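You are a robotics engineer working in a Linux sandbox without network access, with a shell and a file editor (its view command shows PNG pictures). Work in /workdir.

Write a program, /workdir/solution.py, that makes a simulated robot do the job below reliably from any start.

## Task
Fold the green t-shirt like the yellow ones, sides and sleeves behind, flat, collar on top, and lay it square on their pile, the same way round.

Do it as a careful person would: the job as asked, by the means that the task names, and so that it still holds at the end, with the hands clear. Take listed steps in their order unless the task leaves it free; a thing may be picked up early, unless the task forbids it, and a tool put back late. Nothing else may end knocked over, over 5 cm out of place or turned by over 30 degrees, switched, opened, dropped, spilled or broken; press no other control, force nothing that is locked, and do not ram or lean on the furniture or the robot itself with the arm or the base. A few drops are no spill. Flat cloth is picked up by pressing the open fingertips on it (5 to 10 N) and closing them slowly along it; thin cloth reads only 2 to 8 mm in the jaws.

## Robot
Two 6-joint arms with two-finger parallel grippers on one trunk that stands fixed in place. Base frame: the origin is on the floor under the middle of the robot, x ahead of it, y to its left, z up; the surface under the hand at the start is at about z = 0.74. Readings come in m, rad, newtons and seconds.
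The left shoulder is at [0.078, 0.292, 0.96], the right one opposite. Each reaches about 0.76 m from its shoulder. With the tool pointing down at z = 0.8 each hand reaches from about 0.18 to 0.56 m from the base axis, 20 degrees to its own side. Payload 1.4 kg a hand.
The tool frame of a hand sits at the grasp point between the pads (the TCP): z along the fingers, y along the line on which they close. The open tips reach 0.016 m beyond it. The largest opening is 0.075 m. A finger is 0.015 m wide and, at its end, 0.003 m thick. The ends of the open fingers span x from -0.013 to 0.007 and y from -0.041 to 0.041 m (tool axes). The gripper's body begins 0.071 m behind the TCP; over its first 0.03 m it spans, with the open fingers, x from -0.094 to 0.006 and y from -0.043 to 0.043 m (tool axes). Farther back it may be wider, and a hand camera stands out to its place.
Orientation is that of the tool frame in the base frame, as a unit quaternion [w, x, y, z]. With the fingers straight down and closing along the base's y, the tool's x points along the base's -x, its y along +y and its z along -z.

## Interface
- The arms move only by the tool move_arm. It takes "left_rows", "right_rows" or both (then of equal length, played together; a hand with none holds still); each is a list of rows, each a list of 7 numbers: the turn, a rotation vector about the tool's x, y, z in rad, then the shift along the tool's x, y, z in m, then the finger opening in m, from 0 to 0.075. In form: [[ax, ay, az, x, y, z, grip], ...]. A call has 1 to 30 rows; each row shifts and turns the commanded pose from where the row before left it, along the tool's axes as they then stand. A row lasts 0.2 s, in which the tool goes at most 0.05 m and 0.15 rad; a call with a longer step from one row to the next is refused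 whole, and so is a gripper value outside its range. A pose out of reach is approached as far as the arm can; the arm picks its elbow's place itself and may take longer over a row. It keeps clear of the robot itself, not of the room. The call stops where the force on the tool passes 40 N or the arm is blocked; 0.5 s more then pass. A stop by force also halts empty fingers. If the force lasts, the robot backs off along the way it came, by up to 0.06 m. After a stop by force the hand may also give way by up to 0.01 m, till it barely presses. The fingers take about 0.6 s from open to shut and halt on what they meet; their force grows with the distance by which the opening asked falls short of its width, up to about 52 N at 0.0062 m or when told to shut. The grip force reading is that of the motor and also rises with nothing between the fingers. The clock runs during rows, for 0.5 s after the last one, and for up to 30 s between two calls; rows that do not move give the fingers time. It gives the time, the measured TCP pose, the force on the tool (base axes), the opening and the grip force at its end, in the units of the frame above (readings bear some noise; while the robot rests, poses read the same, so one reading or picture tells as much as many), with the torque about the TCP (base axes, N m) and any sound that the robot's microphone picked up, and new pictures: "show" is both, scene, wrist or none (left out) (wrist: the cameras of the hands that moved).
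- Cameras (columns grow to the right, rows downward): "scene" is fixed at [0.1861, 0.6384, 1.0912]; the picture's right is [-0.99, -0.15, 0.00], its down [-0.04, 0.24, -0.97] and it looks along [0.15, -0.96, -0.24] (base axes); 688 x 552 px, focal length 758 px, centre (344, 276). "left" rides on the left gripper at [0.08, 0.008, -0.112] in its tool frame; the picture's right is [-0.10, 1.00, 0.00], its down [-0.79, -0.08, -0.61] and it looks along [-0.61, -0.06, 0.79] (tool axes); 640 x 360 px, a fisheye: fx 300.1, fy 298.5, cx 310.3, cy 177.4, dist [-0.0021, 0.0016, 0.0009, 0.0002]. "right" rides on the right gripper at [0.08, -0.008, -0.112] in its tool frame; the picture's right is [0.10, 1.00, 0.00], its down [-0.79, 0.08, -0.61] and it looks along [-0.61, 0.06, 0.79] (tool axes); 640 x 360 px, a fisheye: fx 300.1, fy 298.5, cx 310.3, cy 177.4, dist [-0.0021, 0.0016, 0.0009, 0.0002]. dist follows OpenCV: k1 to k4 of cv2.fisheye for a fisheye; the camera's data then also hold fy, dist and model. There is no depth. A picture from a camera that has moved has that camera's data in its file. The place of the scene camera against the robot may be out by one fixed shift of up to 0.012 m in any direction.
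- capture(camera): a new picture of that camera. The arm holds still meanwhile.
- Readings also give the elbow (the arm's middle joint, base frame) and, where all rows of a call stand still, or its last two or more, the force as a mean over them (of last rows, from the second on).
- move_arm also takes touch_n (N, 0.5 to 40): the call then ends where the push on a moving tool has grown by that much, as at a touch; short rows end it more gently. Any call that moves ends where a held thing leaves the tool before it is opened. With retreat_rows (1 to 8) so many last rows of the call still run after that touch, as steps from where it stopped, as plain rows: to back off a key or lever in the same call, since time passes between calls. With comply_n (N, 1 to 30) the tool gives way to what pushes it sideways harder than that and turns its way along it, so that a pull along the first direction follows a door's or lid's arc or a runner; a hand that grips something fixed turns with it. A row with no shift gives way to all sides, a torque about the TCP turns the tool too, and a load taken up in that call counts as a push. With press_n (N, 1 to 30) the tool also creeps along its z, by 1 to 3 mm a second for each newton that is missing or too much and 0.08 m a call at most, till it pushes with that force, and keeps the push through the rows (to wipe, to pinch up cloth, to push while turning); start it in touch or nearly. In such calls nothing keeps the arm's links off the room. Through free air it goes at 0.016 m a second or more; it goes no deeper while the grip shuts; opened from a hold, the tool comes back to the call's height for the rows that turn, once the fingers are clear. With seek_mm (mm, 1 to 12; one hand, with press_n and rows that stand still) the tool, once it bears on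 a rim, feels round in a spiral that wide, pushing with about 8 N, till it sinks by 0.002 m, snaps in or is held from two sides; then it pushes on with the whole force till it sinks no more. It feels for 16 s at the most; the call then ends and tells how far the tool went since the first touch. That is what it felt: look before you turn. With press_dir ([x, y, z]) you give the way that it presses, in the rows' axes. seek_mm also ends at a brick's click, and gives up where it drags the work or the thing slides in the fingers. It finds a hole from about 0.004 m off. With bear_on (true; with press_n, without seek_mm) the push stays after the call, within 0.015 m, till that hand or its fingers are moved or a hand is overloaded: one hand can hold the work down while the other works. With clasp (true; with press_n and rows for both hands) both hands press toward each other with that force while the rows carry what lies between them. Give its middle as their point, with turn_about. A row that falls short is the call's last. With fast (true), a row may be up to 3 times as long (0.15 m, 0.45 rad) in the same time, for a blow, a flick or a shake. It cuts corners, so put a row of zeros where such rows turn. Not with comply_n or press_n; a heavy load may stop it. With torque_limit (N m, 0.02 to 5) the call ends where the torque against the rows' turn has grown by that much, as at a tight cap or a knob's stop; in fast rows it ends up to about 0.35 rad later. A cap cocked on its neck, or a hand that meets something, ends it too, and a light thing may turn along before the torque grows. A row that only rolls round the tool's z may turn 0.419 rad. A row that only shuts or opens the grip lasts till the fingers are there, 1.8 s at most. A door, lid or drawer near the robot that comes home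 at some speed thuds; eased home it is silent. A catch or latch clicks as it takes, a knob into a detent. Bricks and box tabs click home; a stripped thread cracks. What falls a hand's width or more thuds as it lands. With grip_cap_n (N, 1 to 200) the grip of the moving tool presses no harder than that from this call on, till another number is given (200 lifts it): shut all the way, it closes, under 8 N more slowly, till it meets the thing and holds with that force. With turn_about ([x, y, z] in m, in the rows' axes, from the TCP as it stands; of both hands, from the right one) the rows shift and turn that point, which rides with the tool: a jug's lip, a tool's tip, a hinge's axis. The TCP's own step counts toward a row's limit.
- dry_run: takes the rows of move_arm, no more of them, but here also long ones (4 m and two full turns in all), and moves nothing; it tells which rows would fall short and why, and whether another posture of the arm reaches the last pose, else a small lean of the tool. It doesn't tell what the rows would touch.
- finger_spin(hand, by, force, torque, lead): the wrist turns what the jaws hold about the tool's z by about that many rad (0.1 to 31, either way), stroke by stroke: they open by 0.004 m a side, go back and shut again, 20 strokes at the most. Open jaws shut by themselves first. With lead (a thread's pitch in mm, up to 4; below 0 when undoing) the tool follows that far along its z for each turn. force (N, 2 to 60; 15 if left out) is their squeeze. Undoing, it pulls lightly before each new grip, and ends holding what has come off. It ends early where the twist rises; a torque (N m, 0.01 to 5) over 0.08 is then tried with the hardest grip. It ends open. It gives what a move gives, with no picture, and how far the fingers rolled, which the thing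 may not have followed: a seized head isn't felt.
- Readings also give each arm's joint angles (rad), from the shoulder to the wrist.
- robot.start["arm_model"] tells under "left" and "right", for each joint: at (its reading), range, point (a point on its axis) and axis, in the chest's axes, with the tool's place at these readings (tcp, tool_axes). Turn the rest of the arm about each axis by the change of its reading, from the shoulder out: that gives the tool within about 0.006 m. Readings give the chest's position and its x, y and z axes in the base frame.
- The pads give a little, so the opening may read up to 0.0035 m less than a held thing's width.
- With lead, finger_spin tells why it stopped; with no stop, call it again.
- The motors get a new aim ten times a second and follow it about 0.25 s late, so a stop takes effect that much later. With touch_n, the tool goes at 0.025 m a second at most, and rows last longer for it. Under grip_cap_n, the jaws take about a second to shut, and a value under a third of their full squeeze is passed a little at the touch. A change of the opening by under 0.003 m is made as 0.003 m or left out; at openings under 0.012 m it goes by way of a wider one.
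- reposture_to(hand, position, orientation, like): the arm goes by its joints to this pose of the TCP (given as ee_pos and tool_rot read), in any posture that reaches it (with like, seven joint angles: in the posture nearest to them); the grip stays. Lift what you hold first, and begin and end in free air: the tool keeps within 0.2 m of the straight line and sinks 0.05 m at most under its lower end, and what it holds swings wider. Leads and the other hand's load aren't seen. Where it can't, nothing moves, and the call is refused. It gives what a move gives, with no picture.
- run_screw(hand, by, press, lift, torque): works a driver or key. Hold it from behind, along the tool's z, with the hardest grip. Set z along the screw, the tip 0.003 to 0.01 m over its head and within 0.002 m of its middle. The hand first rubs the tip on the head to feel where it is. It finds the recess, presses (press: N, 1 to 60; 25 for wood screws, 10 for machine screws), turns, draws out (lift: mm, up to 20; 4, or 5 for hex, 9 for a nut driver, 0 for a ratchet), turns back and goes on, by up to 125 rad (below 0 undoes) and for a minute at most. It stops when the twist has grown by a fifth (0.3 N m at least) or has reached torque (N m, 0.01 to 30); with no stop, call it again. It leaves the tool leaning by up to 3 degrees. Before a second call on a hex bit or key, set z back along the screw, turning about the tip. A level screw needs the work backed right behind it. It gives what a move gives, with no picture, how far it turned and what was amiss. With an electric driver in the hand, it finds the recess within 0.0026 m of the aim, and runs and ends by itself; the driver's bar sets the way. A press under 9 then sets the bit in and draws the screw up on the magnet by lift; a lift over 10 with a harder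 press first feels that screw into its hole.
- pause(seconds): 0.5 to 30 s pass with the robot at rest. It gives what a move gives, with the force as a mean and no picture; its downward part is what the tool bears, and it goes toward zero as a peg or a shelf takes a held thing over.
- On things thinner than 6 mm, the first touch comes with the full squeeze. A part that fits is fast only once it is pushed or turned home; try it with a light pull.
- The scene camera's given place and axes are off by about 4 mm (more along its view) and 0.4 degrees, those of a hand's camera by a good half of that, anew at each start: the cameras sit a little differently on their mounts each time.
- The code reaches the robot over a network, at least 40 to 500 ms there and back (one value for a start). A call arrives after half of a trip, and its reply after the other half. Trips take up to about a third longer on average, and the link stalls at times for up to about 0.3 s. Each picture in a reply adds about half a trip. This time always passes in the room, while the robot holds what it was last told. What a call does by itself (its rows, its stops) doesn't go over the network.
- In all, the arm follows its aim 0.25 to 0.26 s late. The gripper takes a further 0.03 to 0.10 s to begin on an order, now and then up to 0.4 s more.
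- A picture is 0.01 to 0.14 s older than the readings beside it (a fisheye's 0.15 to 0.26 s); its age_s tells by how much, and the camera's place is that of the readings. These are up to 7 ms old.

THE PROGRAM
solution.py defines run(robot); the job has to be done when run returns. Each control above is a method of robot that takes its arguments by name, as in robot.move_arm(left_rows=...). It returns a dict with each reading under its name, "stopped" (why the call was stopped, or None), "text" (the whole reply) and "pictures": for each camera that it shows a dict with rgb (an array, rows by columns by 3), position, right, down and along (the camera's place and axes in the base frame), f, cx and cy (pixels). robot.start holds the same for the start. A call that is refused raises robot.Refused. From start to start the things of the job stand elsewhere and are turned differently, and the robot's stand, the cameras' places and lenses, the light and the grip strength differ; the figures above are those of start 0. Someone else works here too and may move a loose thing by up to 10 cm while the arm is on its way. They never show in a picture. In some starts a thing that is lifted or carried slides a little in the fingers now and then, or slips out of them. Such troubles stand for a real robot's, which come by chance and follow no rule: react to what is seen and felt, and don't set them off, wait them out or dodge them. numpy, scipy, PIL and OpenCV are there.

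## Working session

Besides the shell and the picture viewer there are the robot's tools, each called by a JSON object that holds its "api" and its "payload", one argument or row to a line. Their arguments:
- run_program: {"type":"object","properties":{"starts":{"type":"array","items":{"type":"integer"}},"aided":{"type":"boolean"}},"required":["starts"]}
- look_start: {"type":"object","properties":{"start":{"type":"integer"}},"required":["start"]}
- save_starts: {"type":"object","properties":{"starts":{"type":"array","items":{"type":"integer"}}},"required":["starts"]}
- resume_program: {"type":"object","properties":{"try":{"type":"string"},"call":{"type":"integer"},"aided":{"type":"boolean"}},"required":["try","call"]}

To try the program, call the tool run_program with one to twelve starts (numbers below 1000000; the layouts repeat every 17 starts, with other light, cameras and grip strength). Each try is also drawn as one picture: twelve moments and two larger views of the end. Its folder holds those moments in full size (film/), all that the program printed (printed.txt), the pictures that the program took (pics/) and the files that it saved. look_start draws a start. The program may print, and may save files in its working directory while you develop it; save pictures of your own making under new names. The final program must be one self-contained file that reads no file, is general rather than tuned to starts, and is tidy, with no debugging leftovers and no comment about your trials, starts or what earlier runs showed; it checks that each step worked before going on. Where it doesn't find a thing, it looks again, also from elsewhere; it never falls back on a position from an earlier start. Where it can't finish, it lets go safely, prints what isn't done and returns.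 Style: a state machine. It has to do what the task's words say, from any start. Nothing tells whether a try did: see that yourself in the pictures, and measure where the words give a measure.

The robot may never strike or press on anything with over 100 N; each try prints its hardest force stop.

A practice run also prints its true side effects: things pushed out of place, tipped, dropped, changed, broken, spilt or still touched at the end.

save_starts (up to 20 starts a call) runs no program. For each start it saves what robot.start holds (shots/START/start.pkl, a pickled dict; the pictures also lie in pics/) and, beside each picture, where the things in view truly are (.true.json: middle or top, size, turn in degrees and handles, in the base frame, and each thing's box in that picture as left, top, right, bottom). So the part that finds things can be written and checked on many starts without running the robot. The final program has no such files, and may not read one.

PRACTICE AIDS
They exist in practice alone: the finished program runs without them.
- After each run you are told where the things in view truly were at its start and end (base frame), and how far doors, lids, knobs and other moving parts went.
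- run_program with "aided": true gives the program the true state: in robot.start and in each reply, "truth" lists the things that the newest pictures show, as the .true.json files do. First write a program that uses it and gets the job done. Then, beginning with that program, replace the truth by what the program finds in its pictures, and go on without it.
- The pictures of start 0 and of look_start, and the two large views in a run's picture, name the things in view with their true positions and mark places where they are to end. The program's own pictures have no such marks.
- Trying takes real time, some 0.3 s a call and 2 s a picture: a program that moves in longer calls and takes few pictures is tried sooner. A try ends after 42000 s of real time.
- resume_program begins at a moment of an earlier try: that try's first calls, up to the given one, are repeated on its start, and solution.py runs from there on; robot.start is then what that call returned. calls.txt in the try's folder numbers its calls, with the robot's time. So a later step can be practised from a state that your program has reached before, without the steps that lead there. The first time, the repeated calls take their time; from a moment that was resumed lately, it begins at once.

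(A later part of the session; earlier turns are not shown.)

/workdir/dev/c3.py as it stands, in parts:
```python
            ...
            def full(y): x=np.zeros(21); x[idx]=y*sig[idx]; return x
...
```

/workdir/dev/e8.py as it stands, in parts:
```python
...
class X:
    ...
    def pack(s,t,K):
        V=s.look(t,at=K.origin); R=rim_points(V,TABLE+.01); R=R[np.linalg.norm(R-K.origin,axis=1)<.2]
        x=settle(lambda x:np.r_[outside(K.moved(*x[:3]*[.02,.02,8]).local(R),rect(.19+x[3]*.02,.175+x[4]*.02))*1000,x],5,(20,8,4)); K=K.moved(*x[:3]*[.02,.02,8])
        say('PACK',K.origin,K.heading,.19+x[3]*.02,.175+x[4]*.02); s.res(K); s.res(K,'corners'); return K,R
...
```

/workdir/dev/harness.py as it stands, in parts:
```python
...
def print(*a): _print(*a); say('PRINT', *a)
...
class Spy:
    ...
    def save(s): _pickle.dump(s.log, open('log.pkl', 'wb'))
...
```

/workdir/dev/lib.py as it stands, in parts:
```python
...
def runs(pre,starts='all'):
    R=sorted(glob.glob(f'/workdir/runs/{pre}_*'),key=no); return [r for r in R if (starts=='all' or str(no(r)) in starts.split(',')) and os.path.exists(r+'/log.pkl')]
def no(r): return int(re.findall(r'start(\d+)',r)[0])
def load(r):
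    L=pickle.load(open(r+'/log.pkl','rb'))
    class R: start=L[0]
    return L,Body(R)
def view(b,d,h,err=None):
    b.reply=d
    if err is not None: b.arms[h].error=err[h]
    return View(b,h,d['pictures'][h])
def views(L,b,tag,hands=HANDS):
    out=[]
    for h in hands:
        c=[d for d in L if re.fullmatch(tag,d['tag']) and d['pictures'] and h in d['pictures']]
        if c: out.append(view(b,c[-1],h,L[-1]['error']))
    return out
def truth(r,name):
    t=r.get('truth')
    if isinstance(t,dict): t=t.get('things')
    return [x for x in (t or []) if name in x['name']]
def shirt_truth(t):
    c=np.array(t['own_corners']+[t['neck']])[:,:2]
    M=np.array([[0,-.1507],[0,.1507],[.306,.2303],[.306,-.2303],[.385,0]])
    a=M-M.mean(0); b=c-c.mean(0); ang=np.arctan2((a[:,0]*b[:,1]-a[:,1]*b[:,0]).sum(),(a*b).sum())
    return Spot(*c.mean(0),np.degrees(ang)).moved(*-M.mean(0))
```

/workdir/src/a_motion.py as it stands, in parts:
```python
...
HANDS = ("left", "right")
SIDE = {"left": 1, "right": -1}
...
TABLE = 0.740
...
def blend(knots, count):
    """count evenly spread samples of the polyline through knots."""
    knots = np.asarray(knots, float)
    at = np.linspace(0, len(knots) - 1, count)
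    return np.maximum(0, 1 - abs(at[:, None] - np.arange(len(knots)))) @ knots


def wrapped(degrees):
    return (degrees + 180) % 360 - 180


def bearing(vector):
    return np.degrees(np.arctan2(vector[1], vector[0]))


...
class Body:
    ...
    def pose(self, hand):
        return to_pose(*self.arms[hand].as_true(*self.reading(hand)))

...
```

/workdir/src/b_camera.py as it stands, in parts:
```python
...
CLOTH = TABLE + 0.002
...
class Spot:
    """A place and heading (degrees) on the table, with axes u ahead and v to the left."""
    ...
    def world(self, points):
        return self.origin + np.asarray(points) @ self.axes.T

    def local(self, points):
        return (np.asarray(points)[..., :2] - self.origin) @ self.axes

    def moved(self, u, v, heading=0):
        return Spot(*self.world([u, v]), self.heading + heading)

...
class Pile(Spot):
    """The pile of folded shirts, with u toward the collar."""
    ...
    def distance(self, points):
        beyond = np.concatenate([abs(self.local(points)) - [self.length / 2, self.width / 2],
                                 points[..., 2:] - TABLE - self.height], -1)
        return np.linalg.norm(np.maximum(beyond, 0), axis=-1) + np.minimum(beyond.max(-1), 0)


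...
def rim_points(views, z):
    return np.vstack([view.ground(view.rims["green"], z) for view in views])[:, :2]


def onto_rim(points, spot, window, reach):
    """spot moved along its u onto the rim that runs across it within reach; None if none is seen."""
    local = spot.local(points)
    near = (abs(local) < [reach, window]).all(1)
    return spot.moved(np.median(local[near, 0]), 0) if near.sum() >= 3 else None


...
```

View /workdir/dev/v.png

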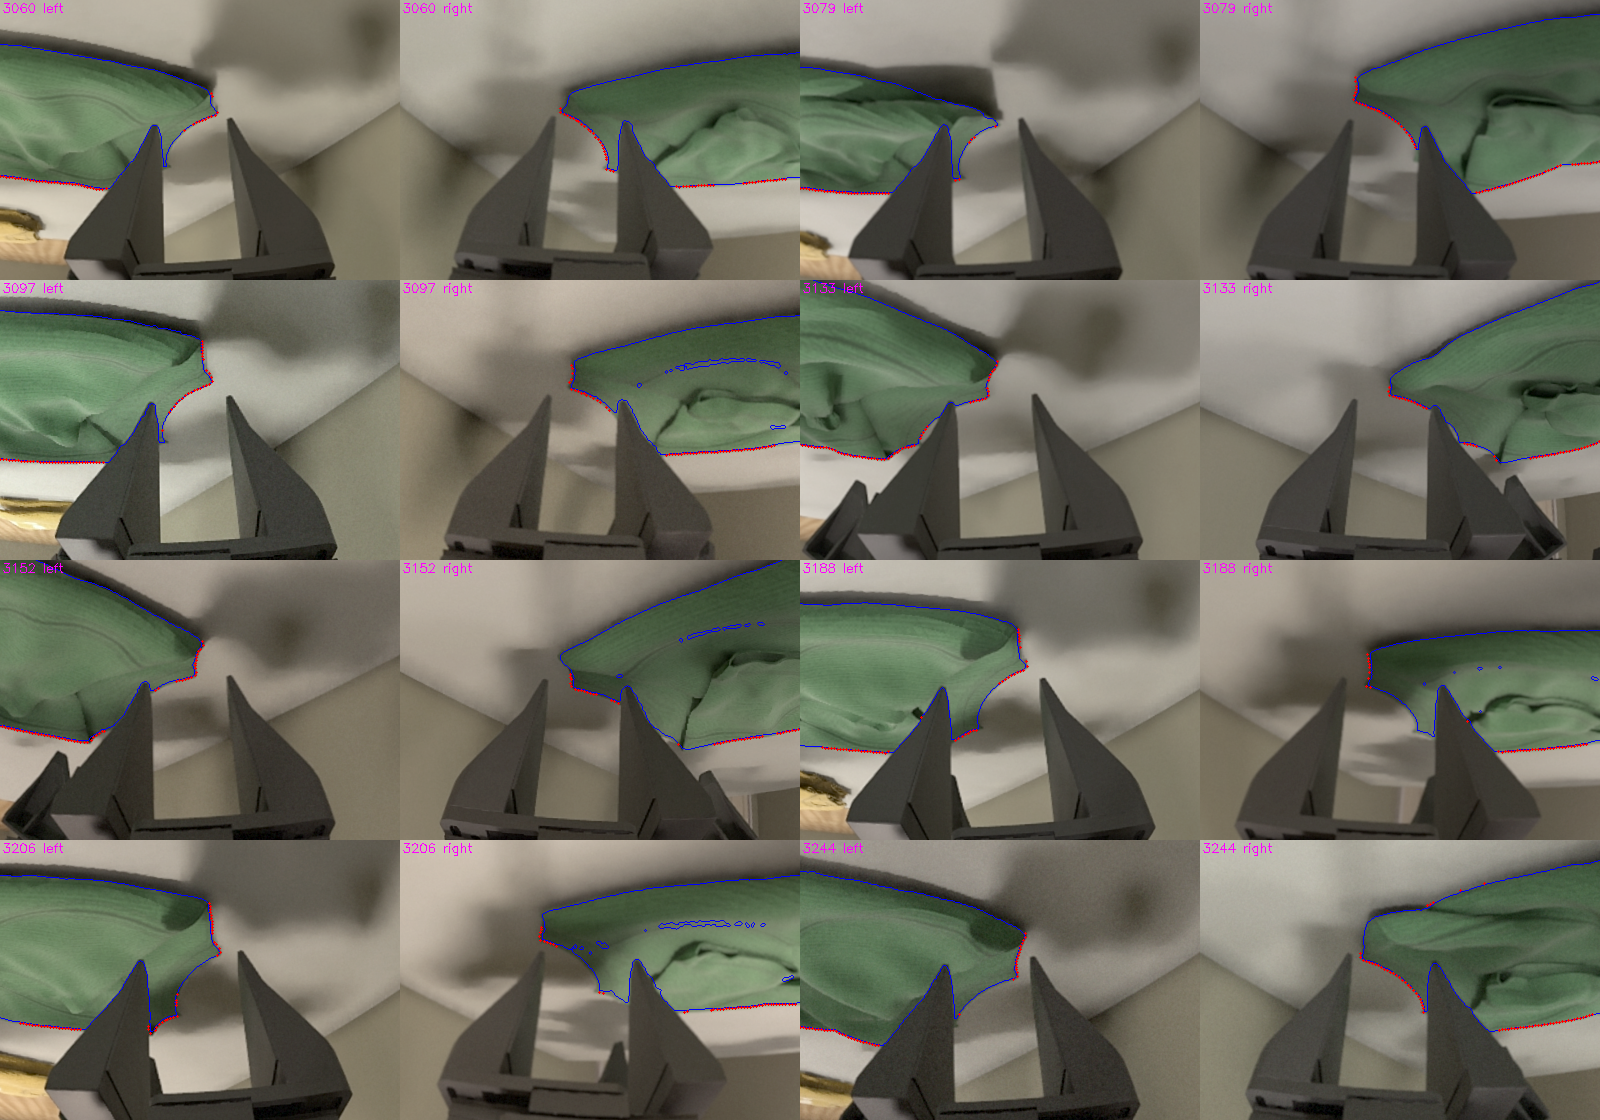

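```bash
cd /workdir/dev && export OMP_NUM_THREADS=1 && cat > tr.py <<'EOF'
from lib import *
# usage: tr.py RUN starts tagregex : truth of green (own corners, neck) and hands at each picture
mm=lambda a:str((np.asarray(a)*1000).round().astype(int).tolist()).replace(' ','')
for r in runs(sys.argv[1],sys.argv[2]):
    L,b=load(r); print(no(r))
    for h in HANDS: b.arms[h].error=L[-1]['error'][h]
    for i,d in enumerate(L):
        g=truth(d,'green')
        if re.fullmatch(sys.argv[3],d['tag']) and d['pictures'] and g:
            g=g[0]; b.reply=d; c=np.array(g['own_corners'])
            y=sorted(truth(d,'yellow'),key=lambda t:-t['centre'][2])[:1]
            print(' ',i,d['tag'][:24].ljust(24),'hem',mm(c[:2].mean(0)-[0,0,TABLE]),'a%.0f'%bearing(c[1]-c[0]),'neck',mm(np.array(g['neck'])-[0,0,TABLE]),'L',mm(b.pose('left')[:3]-[0,0,TABLE]),'R',mm(b.pose('right')[:3]-[0,0,TABLE]),'cor',mm(np.array(g['corners'])[:,:2]),*[(mm(t['centre'][:2]),t['yaw']) for t in y])
EOF
python tr.py 014 3097,3170,3224,3263 'fold_half..(pinch.press|pinch.still|carry)|check_pack1.views'; python - <<'EOF'
import pickle
L=pickle.load(open('/workdir/runs/014_start3097/log.pkl','rb'))
print(L[72]['truth'])
EOF
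```

```text
3097
  44 fold_half2.pinch.press   hem [246,-8,14] a92 neck [619,4,2] L [603,76,14] R [617,-62,17] cor [[236,77],[241,-95],[612,-81],[610,89]] ('[494,-439]', -79.0)
  45 fold_half2.pinch.press   hem [252,-1,14] a90 neck [624,-2,2] L [610,70,11] R [624,-53,6] cor [[245,85],[243,-87],[616,-83],[613,86]] ('[494,-439]', -79.0)
  46 fold_half2.pinch.still   hem [265,4,14] a88 neck [636,-3,2] L [610,66,11] R [625,-51,6] cor [[260,90],[255,-82],[616,-79],[630,73]] ('[494,-439]', -79.0)
  47 fold_half2.carry         hem [266,5,14] a87 neck [540,-11,125] L [515,67,126] R [532,-63,129] cor [[253,-82],[526,-86],[524,74],[262,90]] ('[494,-439]', -79.0)
  48 fold_half2.carry         hem [265,5,14] a87 neck [418,-19,143] L [400,60,136] R [414,-71,139] cor [[252,-81],[454,-99],[453,79],[263,91]] ('[494,-439]', -79.0)
  49 fold_half2.carry         hem [258,2,10] a85 neck [261,-23,36] L [261,54,26] R [273,-78,28] cor [[263,-106],[412,-107],[412,81],[258,87]] ('[494,-439]', -79.0)
  54 check_pack1.views        hem [258,3,10] a85 neck [240,-25,5] L [364,329,186] R [444,-445,275] cor [[262,90],[255,-108],[414,-107],[415,80]] ('[494,-439]', -79.0)
  56 check_pack1.views        hem [258,3,10] a85 neck [240,-25,5] L [365,329,186] R [453,-391,278] cor [[262,90],[255,-108],[414,-107],[415,80]] ('[494,-439]', -79.0)
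  58 check_pack1.views        hem [258,3,10] a85 neck [240,-25,5] L [365,329,186] R [324,-61,284] cor [[262,90],[255,-108],[414,-107],[415,80]]
  60 check_pack1.views        hem [258,3,10] a85 neck [240,-25,5] L [365,329,186] R [280,-25,284] cor [[262,90],[255,-108],[414,-107],[415,80]]
3170
  50 fold_half3.pinch.press   hem [251,-13,18] a89 neck [618,-16,2] L [594,58,14] R [599,-79,14] cor [[248,74],[249,-101],[613,-91],[617,60]] ('[373,-429]', -98.0)
  51 fold_half3.pinch.press   hem [251,-13,18] a89 neck [623,-13,2] L [599,51,6] R [606,-71,6] cor [[248,74],[249,-101],[619,-83],[620,55]] ('[373,-429]', -98.0)
  52 fold_half3.pinch.still   hem [264,-18,18] a89 neck [639,-14,4] L [601,46,5] R [608,-67,6] cor [[261,70],[262,-106],[638,-65],[643,37]] ('[373,-429]', -98.0)
  53 fold_half3.carry         hem [256,-17,18] a89 neck [536,-23,78] L [508,52,71] R [516,-80,72] cor [[254,72],[255,-106],[546,-75],[528,38]] ('[373,-429]', -98.0)
  54 fold_half3.carry         hem [256,-17,18] a89 neck [424,-24,93] L [401,53,81] R [406,-82,81] cor [[254,72],[255,-106],[464,-95],[459,67]] ('[373,-429]', -98.0)
  55 fold_half3.carry         hem [224,-16,18] a88 neck [267,-29,47] L [271,49,25] R [274,-85,25] cor [[221,73],[222,-105],[406,-93],[396,69]] ('[373,-429]', -98.0)
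  60 check_pack1.views        hem [224,-16,20] a89 neck [238,-28,6] L [363,331,182] R [315,-435,271] cor [[220,73],[221,-105],[408,-93],[399,69]] ('[373,-429]', -98.0)
  62 check_pack1.views        hem [224,-16,20] a89 neck [238,-28,6] L [364,331,182] R [330,-383,275] cor [[220,73],[221,-105],[408,-93],[399,69]] ('[373,-429]', -98.0)
  64 check_pack1.views        hem [224,-16,20] a89 neck [238,-28,6] L [364,331,182] R [316,-71,285] cor [[220,73],[221,-105],[408,-93],[399,69]]
  66 check_pack1.views        hem [224,-16,20] a89 neck [238,-28,6] L [364,331,182] R [273,-34,282] cor [[220,73],[221,-105],[408,-93],[399,69]]
3224
  50 fold_half3.pinch.press   hem [244,-16,16] a88 neck [617,-8,2] L [605,64,16] R [607,-79,14] cor [[237,73],[238,-100],[604,-105],[608,78]] ('[362,-458]', -125.0)
  51 fold_half3.pinch.press   hem [249,-10,16] a86 neck [622,-13,2] L [614,55,13] R [613,-72,3] cor [[241,-95],[608,-102],[616,70],[245,80]] ('[362,-458]', -125.0)
  52 fold_half3.pinch.still   hem [262,-8,16] a85 neck [634,-12,3] L [613,53,13] R [614,-70,3] cor [[252,-92],[612,-97],[647,39],[259,83]] ('[363,-454]', -128.0)
  53 fold_half3.carry         hem [262,-8,16] a85 neck [534,-11,71] L [515,57,74] R [520,-77,72] cor [[252,-92],[517,-111],[545,41],[259,84]] ('[362,-458]', -125.0)
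  54 fold_half3.carry         hem [262,-7,16] a85 neck [416,-10,92] L [403,57,86] R [407,-76,82] cor [[252,-92],[463,-101],[467,79],[259,85]] ('[362,-458]', -125.0)
  55 fold_half3.carry         hem [241,-5,16] a83 neck [269,-9,44] L [267,54,29] R [274,-78,29] cor [[228,-87],[396,-114],[413,71],[243,90]] ('[362,-458]', -125.0)
  60 check_pack1.views        hem [240,-5,10] a83 neck [239,-11,7] L [362,330,184] R [310,-464,272] cor [[228,-87],[397,-114],[418,72],[244,90]] ('[362,-458]', -125.0)
  62 check_pack1.views        hem [240,-5,10] a83 neck [239,-11,7] L [362,330,184] R [333,-405,276] cor [[228,-87],[397,-114],[418,72],[244,90]] ('[362,-458]', -125.0)
  64 check_pack1.views        hem [240,-5,10] a83 neck [239,-11,7] L [362,330,184] R [325,-60,286] cor [[228,-87],[397,-114],[418,72],[244,90]]
  66 check_pack1.views        hem [240,-5,10] a83 neck [239,-11,7] L [362,330,184] R [275,-30,281] cor [[228,-87],[397,-114],[418,72],[244,90]]
3263
  44 fold_half2.pinch.press   hem [254,-11,14] a92 neck [630,1,2] L [608,79,14] R [619,-63,17] cor [[246,67],[254,-99],[620,-96],[617,88]] ('[476,-484]', -94.0)
  45 fold_half2.pinch.press   hem [259,-12,14] a93 neck [634,3,2] L [615,71,6] R [624,-58,16] cor [[249,66],[259,-100],[627,-91],[621,82]] ('[476,-484]', -94.0)
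  46 fold_half2.pinch.still   hem [274,-12,14] a93 neck [647,3,2] L [616,67,5] R [623,-55,16] cor [[264,66],[274,-100],[630,-85],[655,55]] ('[476,-484]', -94.0)
  47 fold_half2.carry         hem [274,-12,14] a94 neck [551,-2,121] L [522,70,127] R [531,-66,129] cor [[263,67],[275,-100],[548,-94],[536,72]] ('[476,-484]', -94.0)
  48 fold_half2.carry         hem [274,-12,14] a94 neck [433,-11,133] L [405,64,136] R [413,-75,136] cor [[262,67],[275,-101],[470,-94],[446,88]] ('[476,-484]', -94.0)
  49 fold_half2.carry         hem [266,-13,12] a97 neck [273,-22,39] L [268,55,27] R [276,-80,27] cor [[256,68],[274,-102],[428,-95],[412,86]] ('[476,-484]', -94.0)
  54 check_pack1.views        hem [266,-13,10] a98 neck [249,-31,2] L [360,331,184] R [420,-493,279] cor [[241,57],[286,-113],[441,-92],[413,88]] ('[476,-484]', -94.0)
  56 check_pack1.views        hem [266,-13,10] a98 neck [249,-31,2] L [361,331,184] R [436,-446,273] cor [[241,57],[286,-113],[441,-92],[413,88]] ('[476,-484]', -94.0)
  58 check_pack1.views        hem [266,-13,10] a98 neck [249,-31,2] L [360,331,184] R [326,-62,282] cor [[241,57],[286,-113],[441,-92],[413,88]]
  60 check_pack1.views        hem [266,-13,10] a98 neck [249,-31,2] L [361,331,184] R [282,-26,281] cor [[241,57],[286,-113],[441,-92],[413,88]]
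[{'name': 'green t-shirt', 'centre': [0.465, -0.446, 0.791], 'corners': [[0.377, -0.371, 0.79], [0.398, -0.547, 0.797], [0.567, -0.527, 0.792], [0.521, -0.342, 0.786]], 'top_z': 0.813, 'own_corners': [[0.547, -0.407, 0.79], [0.556, -0.475, 0.789], [0.485, -0.451, 0.788], [0.469, -0.402, 0.792]], 'lies_open': 0.3, 'neck': [0.556, -0.419, 0.79]}, {'name': 'folded yellow t-shirt', 'centre': [0.47, -0.476, 0.77], 'size': [0.18, 0.199, 0.02], 'yaw': -80.0, 'tilt': 0, 'foot_top_z': [0.76, 0.781]}, {'name': 'folded yellow t-shirt', 'centre': [0.488, -0.445, 0.75], 'size': [0.18, 0.199, 0.02], 'yaw': -79.0, 'tilt': 0, 'foot_top_z': [0.737, 0.762]}]
```

```bash
cd /workdir/dev && export OMP_NUM_THREADS=1 && python tags.py 4 220 014 3097,3263 "fold_half..pinch.still/left" "fold_half..pinch.still/right" "fold_half..carry#0/left" "fold_half..carry#0/right" "fold_half..carry#1/left" "fold_half..carry#1/right" "fold_half..carry#2/left" "fold_half..carry#2/right"  && O=v2 python tags.py 3 280 014 3097,3263,3170,3224 "fold_half..carry#0/scene" "fold_half..carry#1/scene" "fold_half..carry#2/scene"
```

```text
(1564, 880)
(1491, 1120)
```

View /workdir/dev/v.png

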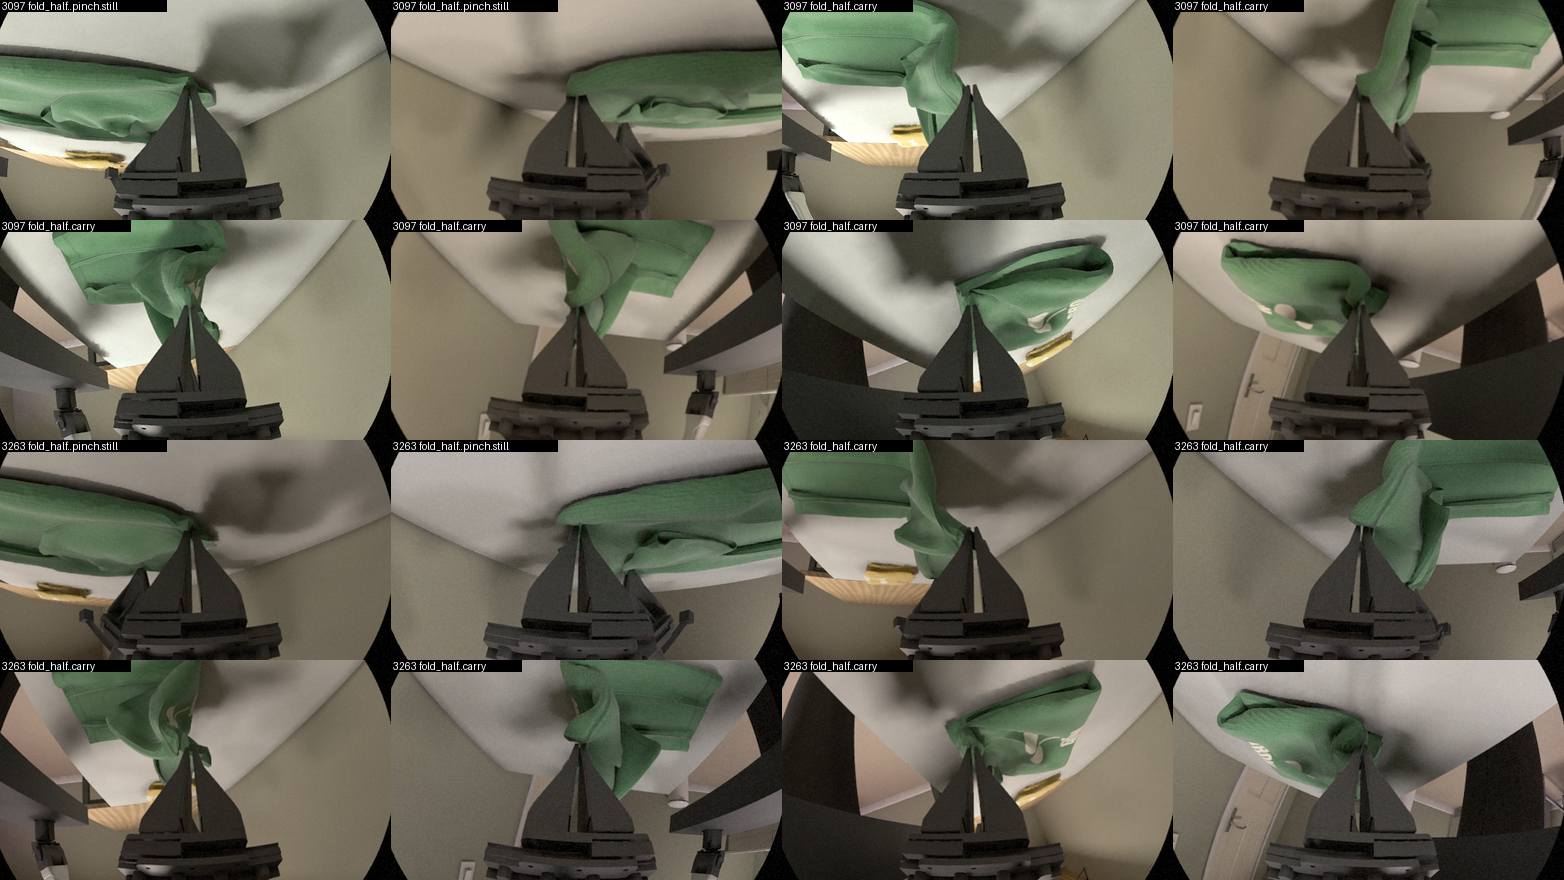

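View /workdir/dev/v2.png

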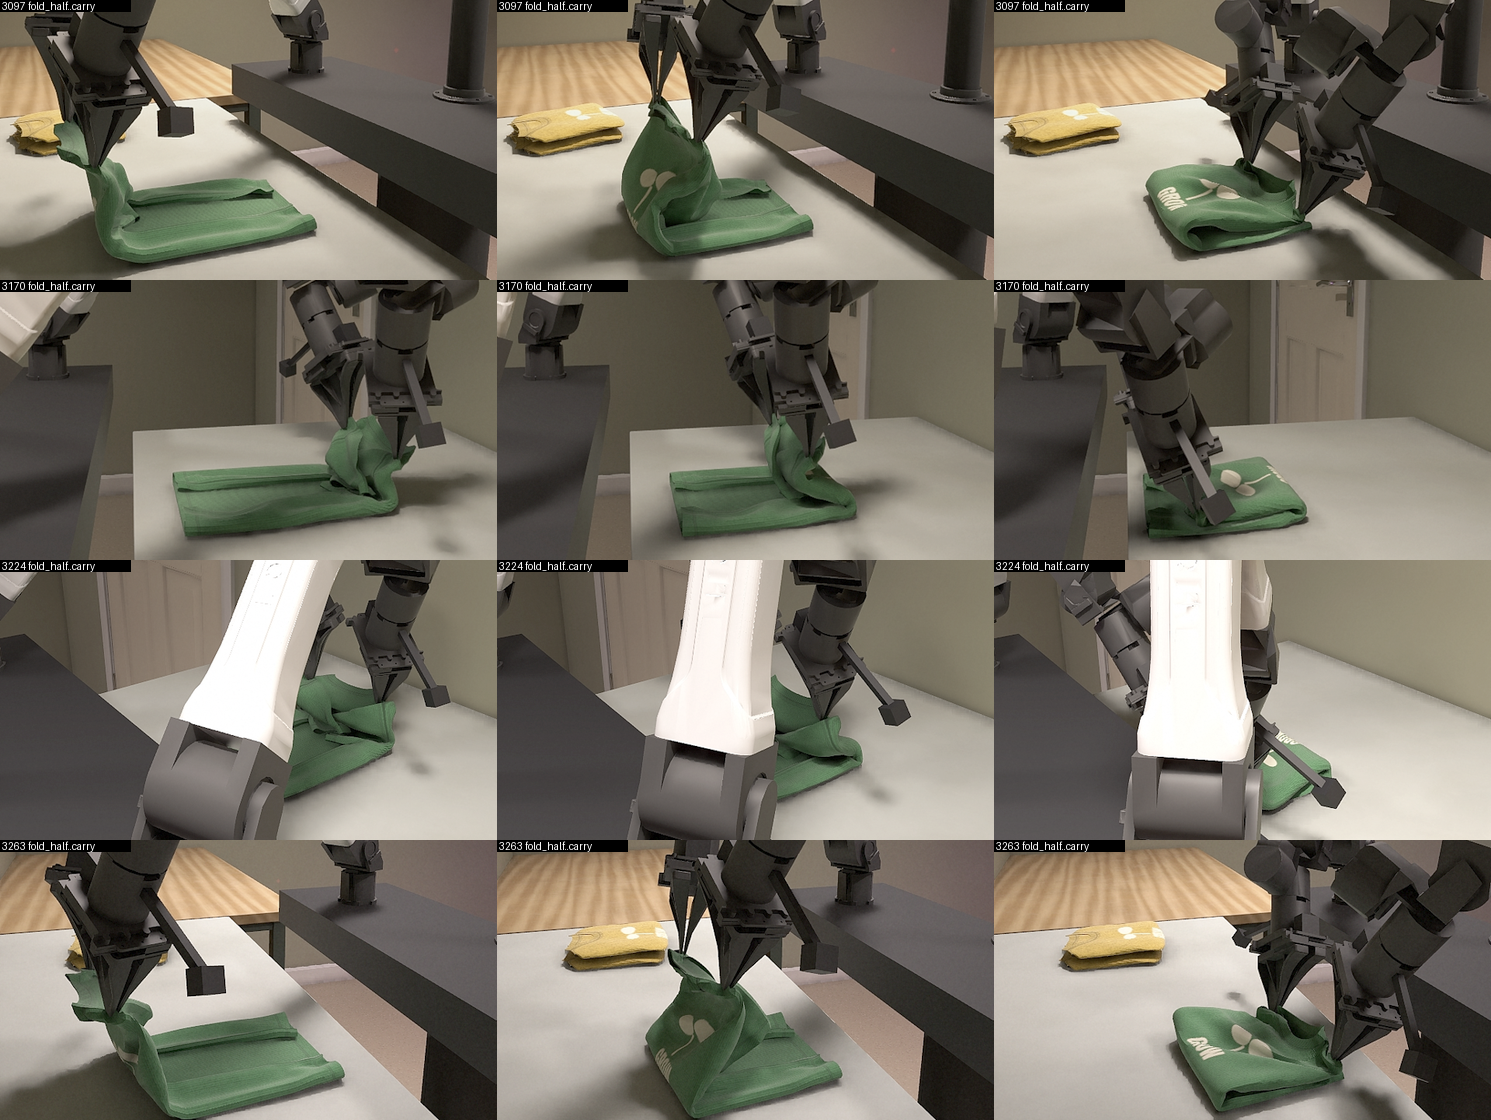

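```bash
cd /workdir/dev && export OMP_NUM_THREADS=1
cat > c10.py <<'EOF'
from lib import *
for r in runs('014','3097,3170,3224,3263'):
    L,b=load(r)
    C=[d for d in L if re.fullmatch('fold_half..carry',d['tag'])]
    for d in C[:2]:
        S=Spot(*d['job']['shirt']); g=truth(d,'green')[0]; c=S.local(np.array(g['corners'])); c=c[np.argsort(c[:,0])[:2]]; c=c[np.argsort(c[:,1])]
        out=[]
        for h in HANDS:
            v=view(b,d,h,L[-1]['error']); P=rim_points([v],TABLE+.011)
            side=onto_rim(P,S.moved(.05,-SIDE[h]*.087,-90*SIDE[h]),.015,.04)
            hem=onto_rim(rim_points([v],CLOTH),S.moved(.02,0),.03,.05)
            out+= [side and S.local(side.origin)[1].round(3), hem and S.local(hem.origin)[0].round(3)]
        print(no(r),c.ravel(),'mid',c.mean(0),out, None not in out and (out[0]+out[2])/2)
EOF
python c10.py
```

```text
3097 [ 0.007 -0.071  0.025  0.1  ] mid [0.016 0.015] [np.float64(-0.107), np.float64(-0.013), np.float64(0.103), np.float64(0.013)] -0.0020000000000000018
3097 [ 0.006 -0.07   0.026  0.101] mid [0.016 0.016] [np.float64(-0.091), np.float64(0.011), np.float64(0.106), np.float64(0.024)] 0.0075
3170 [ 0.017 -0.088  0.022  0.09 ] mid [0.019 0.001] [np.float64(-0.091), None, np.float64(0.104), np.float64(-0.002)] False
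3170 [ 0.017 -0.088  0.022  0.09 ] mid [0.019 0.001] [np.float64(-0.075), np.float64(0.011), np.float64(0.084), np.float64(0.001)] 0.004500000000000004
3224 [ 0.011 -0.081  0.023  0.095] mid [0.017 0.007] [np.float64(-0.118), None, None, np.float64(0.017)] False
3224 [ 0.011 -0.081  0.023  0.096] mid [0.017 0.008] [np.float64(-0.101), np.float64(0.005), np.float64(0.068), np.float64(0.018)] -0.0165
3263 [ 0.03  -0.089  0.025  0.078] mid [ 0.027 -0.006] [np.float64(-0.094), None, np.float64(0.116), None] False
3263 [ 0.03  -0.09   0.024  0.078] mid [ 0.027 -0.006] [np.float64(-0.076), np.float64(0.021), np.float64(0.107), np.float64(0.01)] 0.0155
```

```bash
cd /workdir/dev && export OMP_NUM_THREADS=1 && cat > p4.py <<'EOF'
from lib import *
from PIL import Image
PILES=[(.371,-.377,6),(.322,-.475,7),(.356,-.458,8),(.494,-.439,11),(.327,-.398,14),(.414,-.454,27),(.31,-.442,-9),(.379,-.352,27),(.373,-.429,-8),(.39,-.284,20),(.418,-.289,-20),(.362,-.458,-35),(.306,-.401,12),(.437,-.449,13),(.488,-.454,-24),(.39,-.432,37),(.476,-.484,-4)]
W=float(sys.argv[1]); SH=float(sys.argv[2]); DB=float(sys.argv[3])
def tow_path(first, last, pile, foot, count=24):
    reach, sharpest = 0.61, SH
    gate=pile.world([0.08,0.085])
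    drawbars=np.interp(np.linspace(0,1,count),[0,.35,.55,.75,1],[.16,.16,DB,DB,.16])
    def drive(x):
        steering, step = np.radians(blend(x[1:, None], count)[:, 0]), x[0] / count
        headings = np.radians(first.heading) + np.r_[0, np.cumsum(np.sin(steering) * step / drawbars)]
        courses = (headings[1:] + headings[:-1]) / 2 + steering
        steps = step * np.c_[np.cos(courses), np.sin(courses)]
        return first.origin + np.vstack([[0, 0], np.cumsum(steps, 0)]), np.degrees(headings)
    def residuals(x):
        places, headings = drive(x)
        too_far = np.maximum(np.linalg.norm(places - foot, axis=1) - reach, 0)
        loc=pile.local(places); wide=np.maximum(0,np.minimum(loc[:,0]-.085,.10-loc[:,1]))
        return np.r_[(places[-1] - last.origin) / 0.0005, headings[-1] - last.heading, too_far / 0.01, x[0] / 0.2,
                     x[1:] / 40, np.maximum(abs(x[1:]) - sharpest, 0) / 5, np.diff(x[1:]) / 25, wide*W]
    steering = np.clip((last.heading - first.heading) / 4, -45, 45)
    guess = np.r_[np.linalg.norm(last.origin - first.origin) * (1 + abs(steering) / 120), [steering] * 5]
    x=least_squares(residuals, guess, x_scale=[0.1] + [20] * 5).x
    return *drive(x),x
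ims=[]; BOX=np.array([[-.09,-.088],[.09,-.088],[.09,.088],[-.09,.088]])
for k,p in enumerate(PILES):
    pile=Pile(*p); pack=Spot(.325,0 if k not in(9,10) else .06,180); held=np.array([-.08,-.078])
    turning = wrapped(pile.heading - pack.heading + 90) - 90
    first = Spot(*pack.world(held), pack.heading + bearing(held)); last = Spot(*pile.world(held), first.heading + turning)
    P,H,x=tow_path(first,last,pile,np.array([.06,-.3]))
    im=np.full((260,330,3),255,np.uint8); px=lambda q:np.c_[(.2-q[:,1])/.0025,(.78-q[:,0])/.0025].astype(np.int32)
    cv2.fillPoly(im,[px(pile.world(BOX*[1.1,1.02]))],(230,200,60)); cv2.polylines(im,[px(P)],False,(255,0,0)); hit=None
    PP,HH=blend(P,97),blend(H[:,None],97)[:,0]
    for i,(q,h) in enumerate(zip(PP,HH)):
        S=Spot(*q,h).moved(-np.linalg.norm(held),0,-bearing(held)); B=S.world(BOX); R=S.world(blend(BOX[[3,0,1]],37)); D=pile.distance(np.c_[R,[TABLE]*37])
        if hit is None and D.min()<0: hit=np.linalg.norm(R[D.argmin()]-q); cv2.polylines(im,[px(B)],True,(0,0,255))
        if i%24==0: cv2.polylines(im,[px(B)],True,(0,160,0))
    cv2.putText(im,f'{k} hit {hit*100:.0f} L{x[0]:.2f} {x[1:].round().astype(int).tolist()}',(2,12),0,.36,(0,0,0)); ims.append(im)
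ims+=[ims[0]*0]*3
Image.fromarray(np.vstack([np.hstack(ims[i:i+5]) for i in range(0,20,5)])).save(os.environ.get('O','v')+'.png')
EOF
python p4.py 0 50 .16; O=v2 python p4.py 150 52 .13
```

```text
(no output)
```

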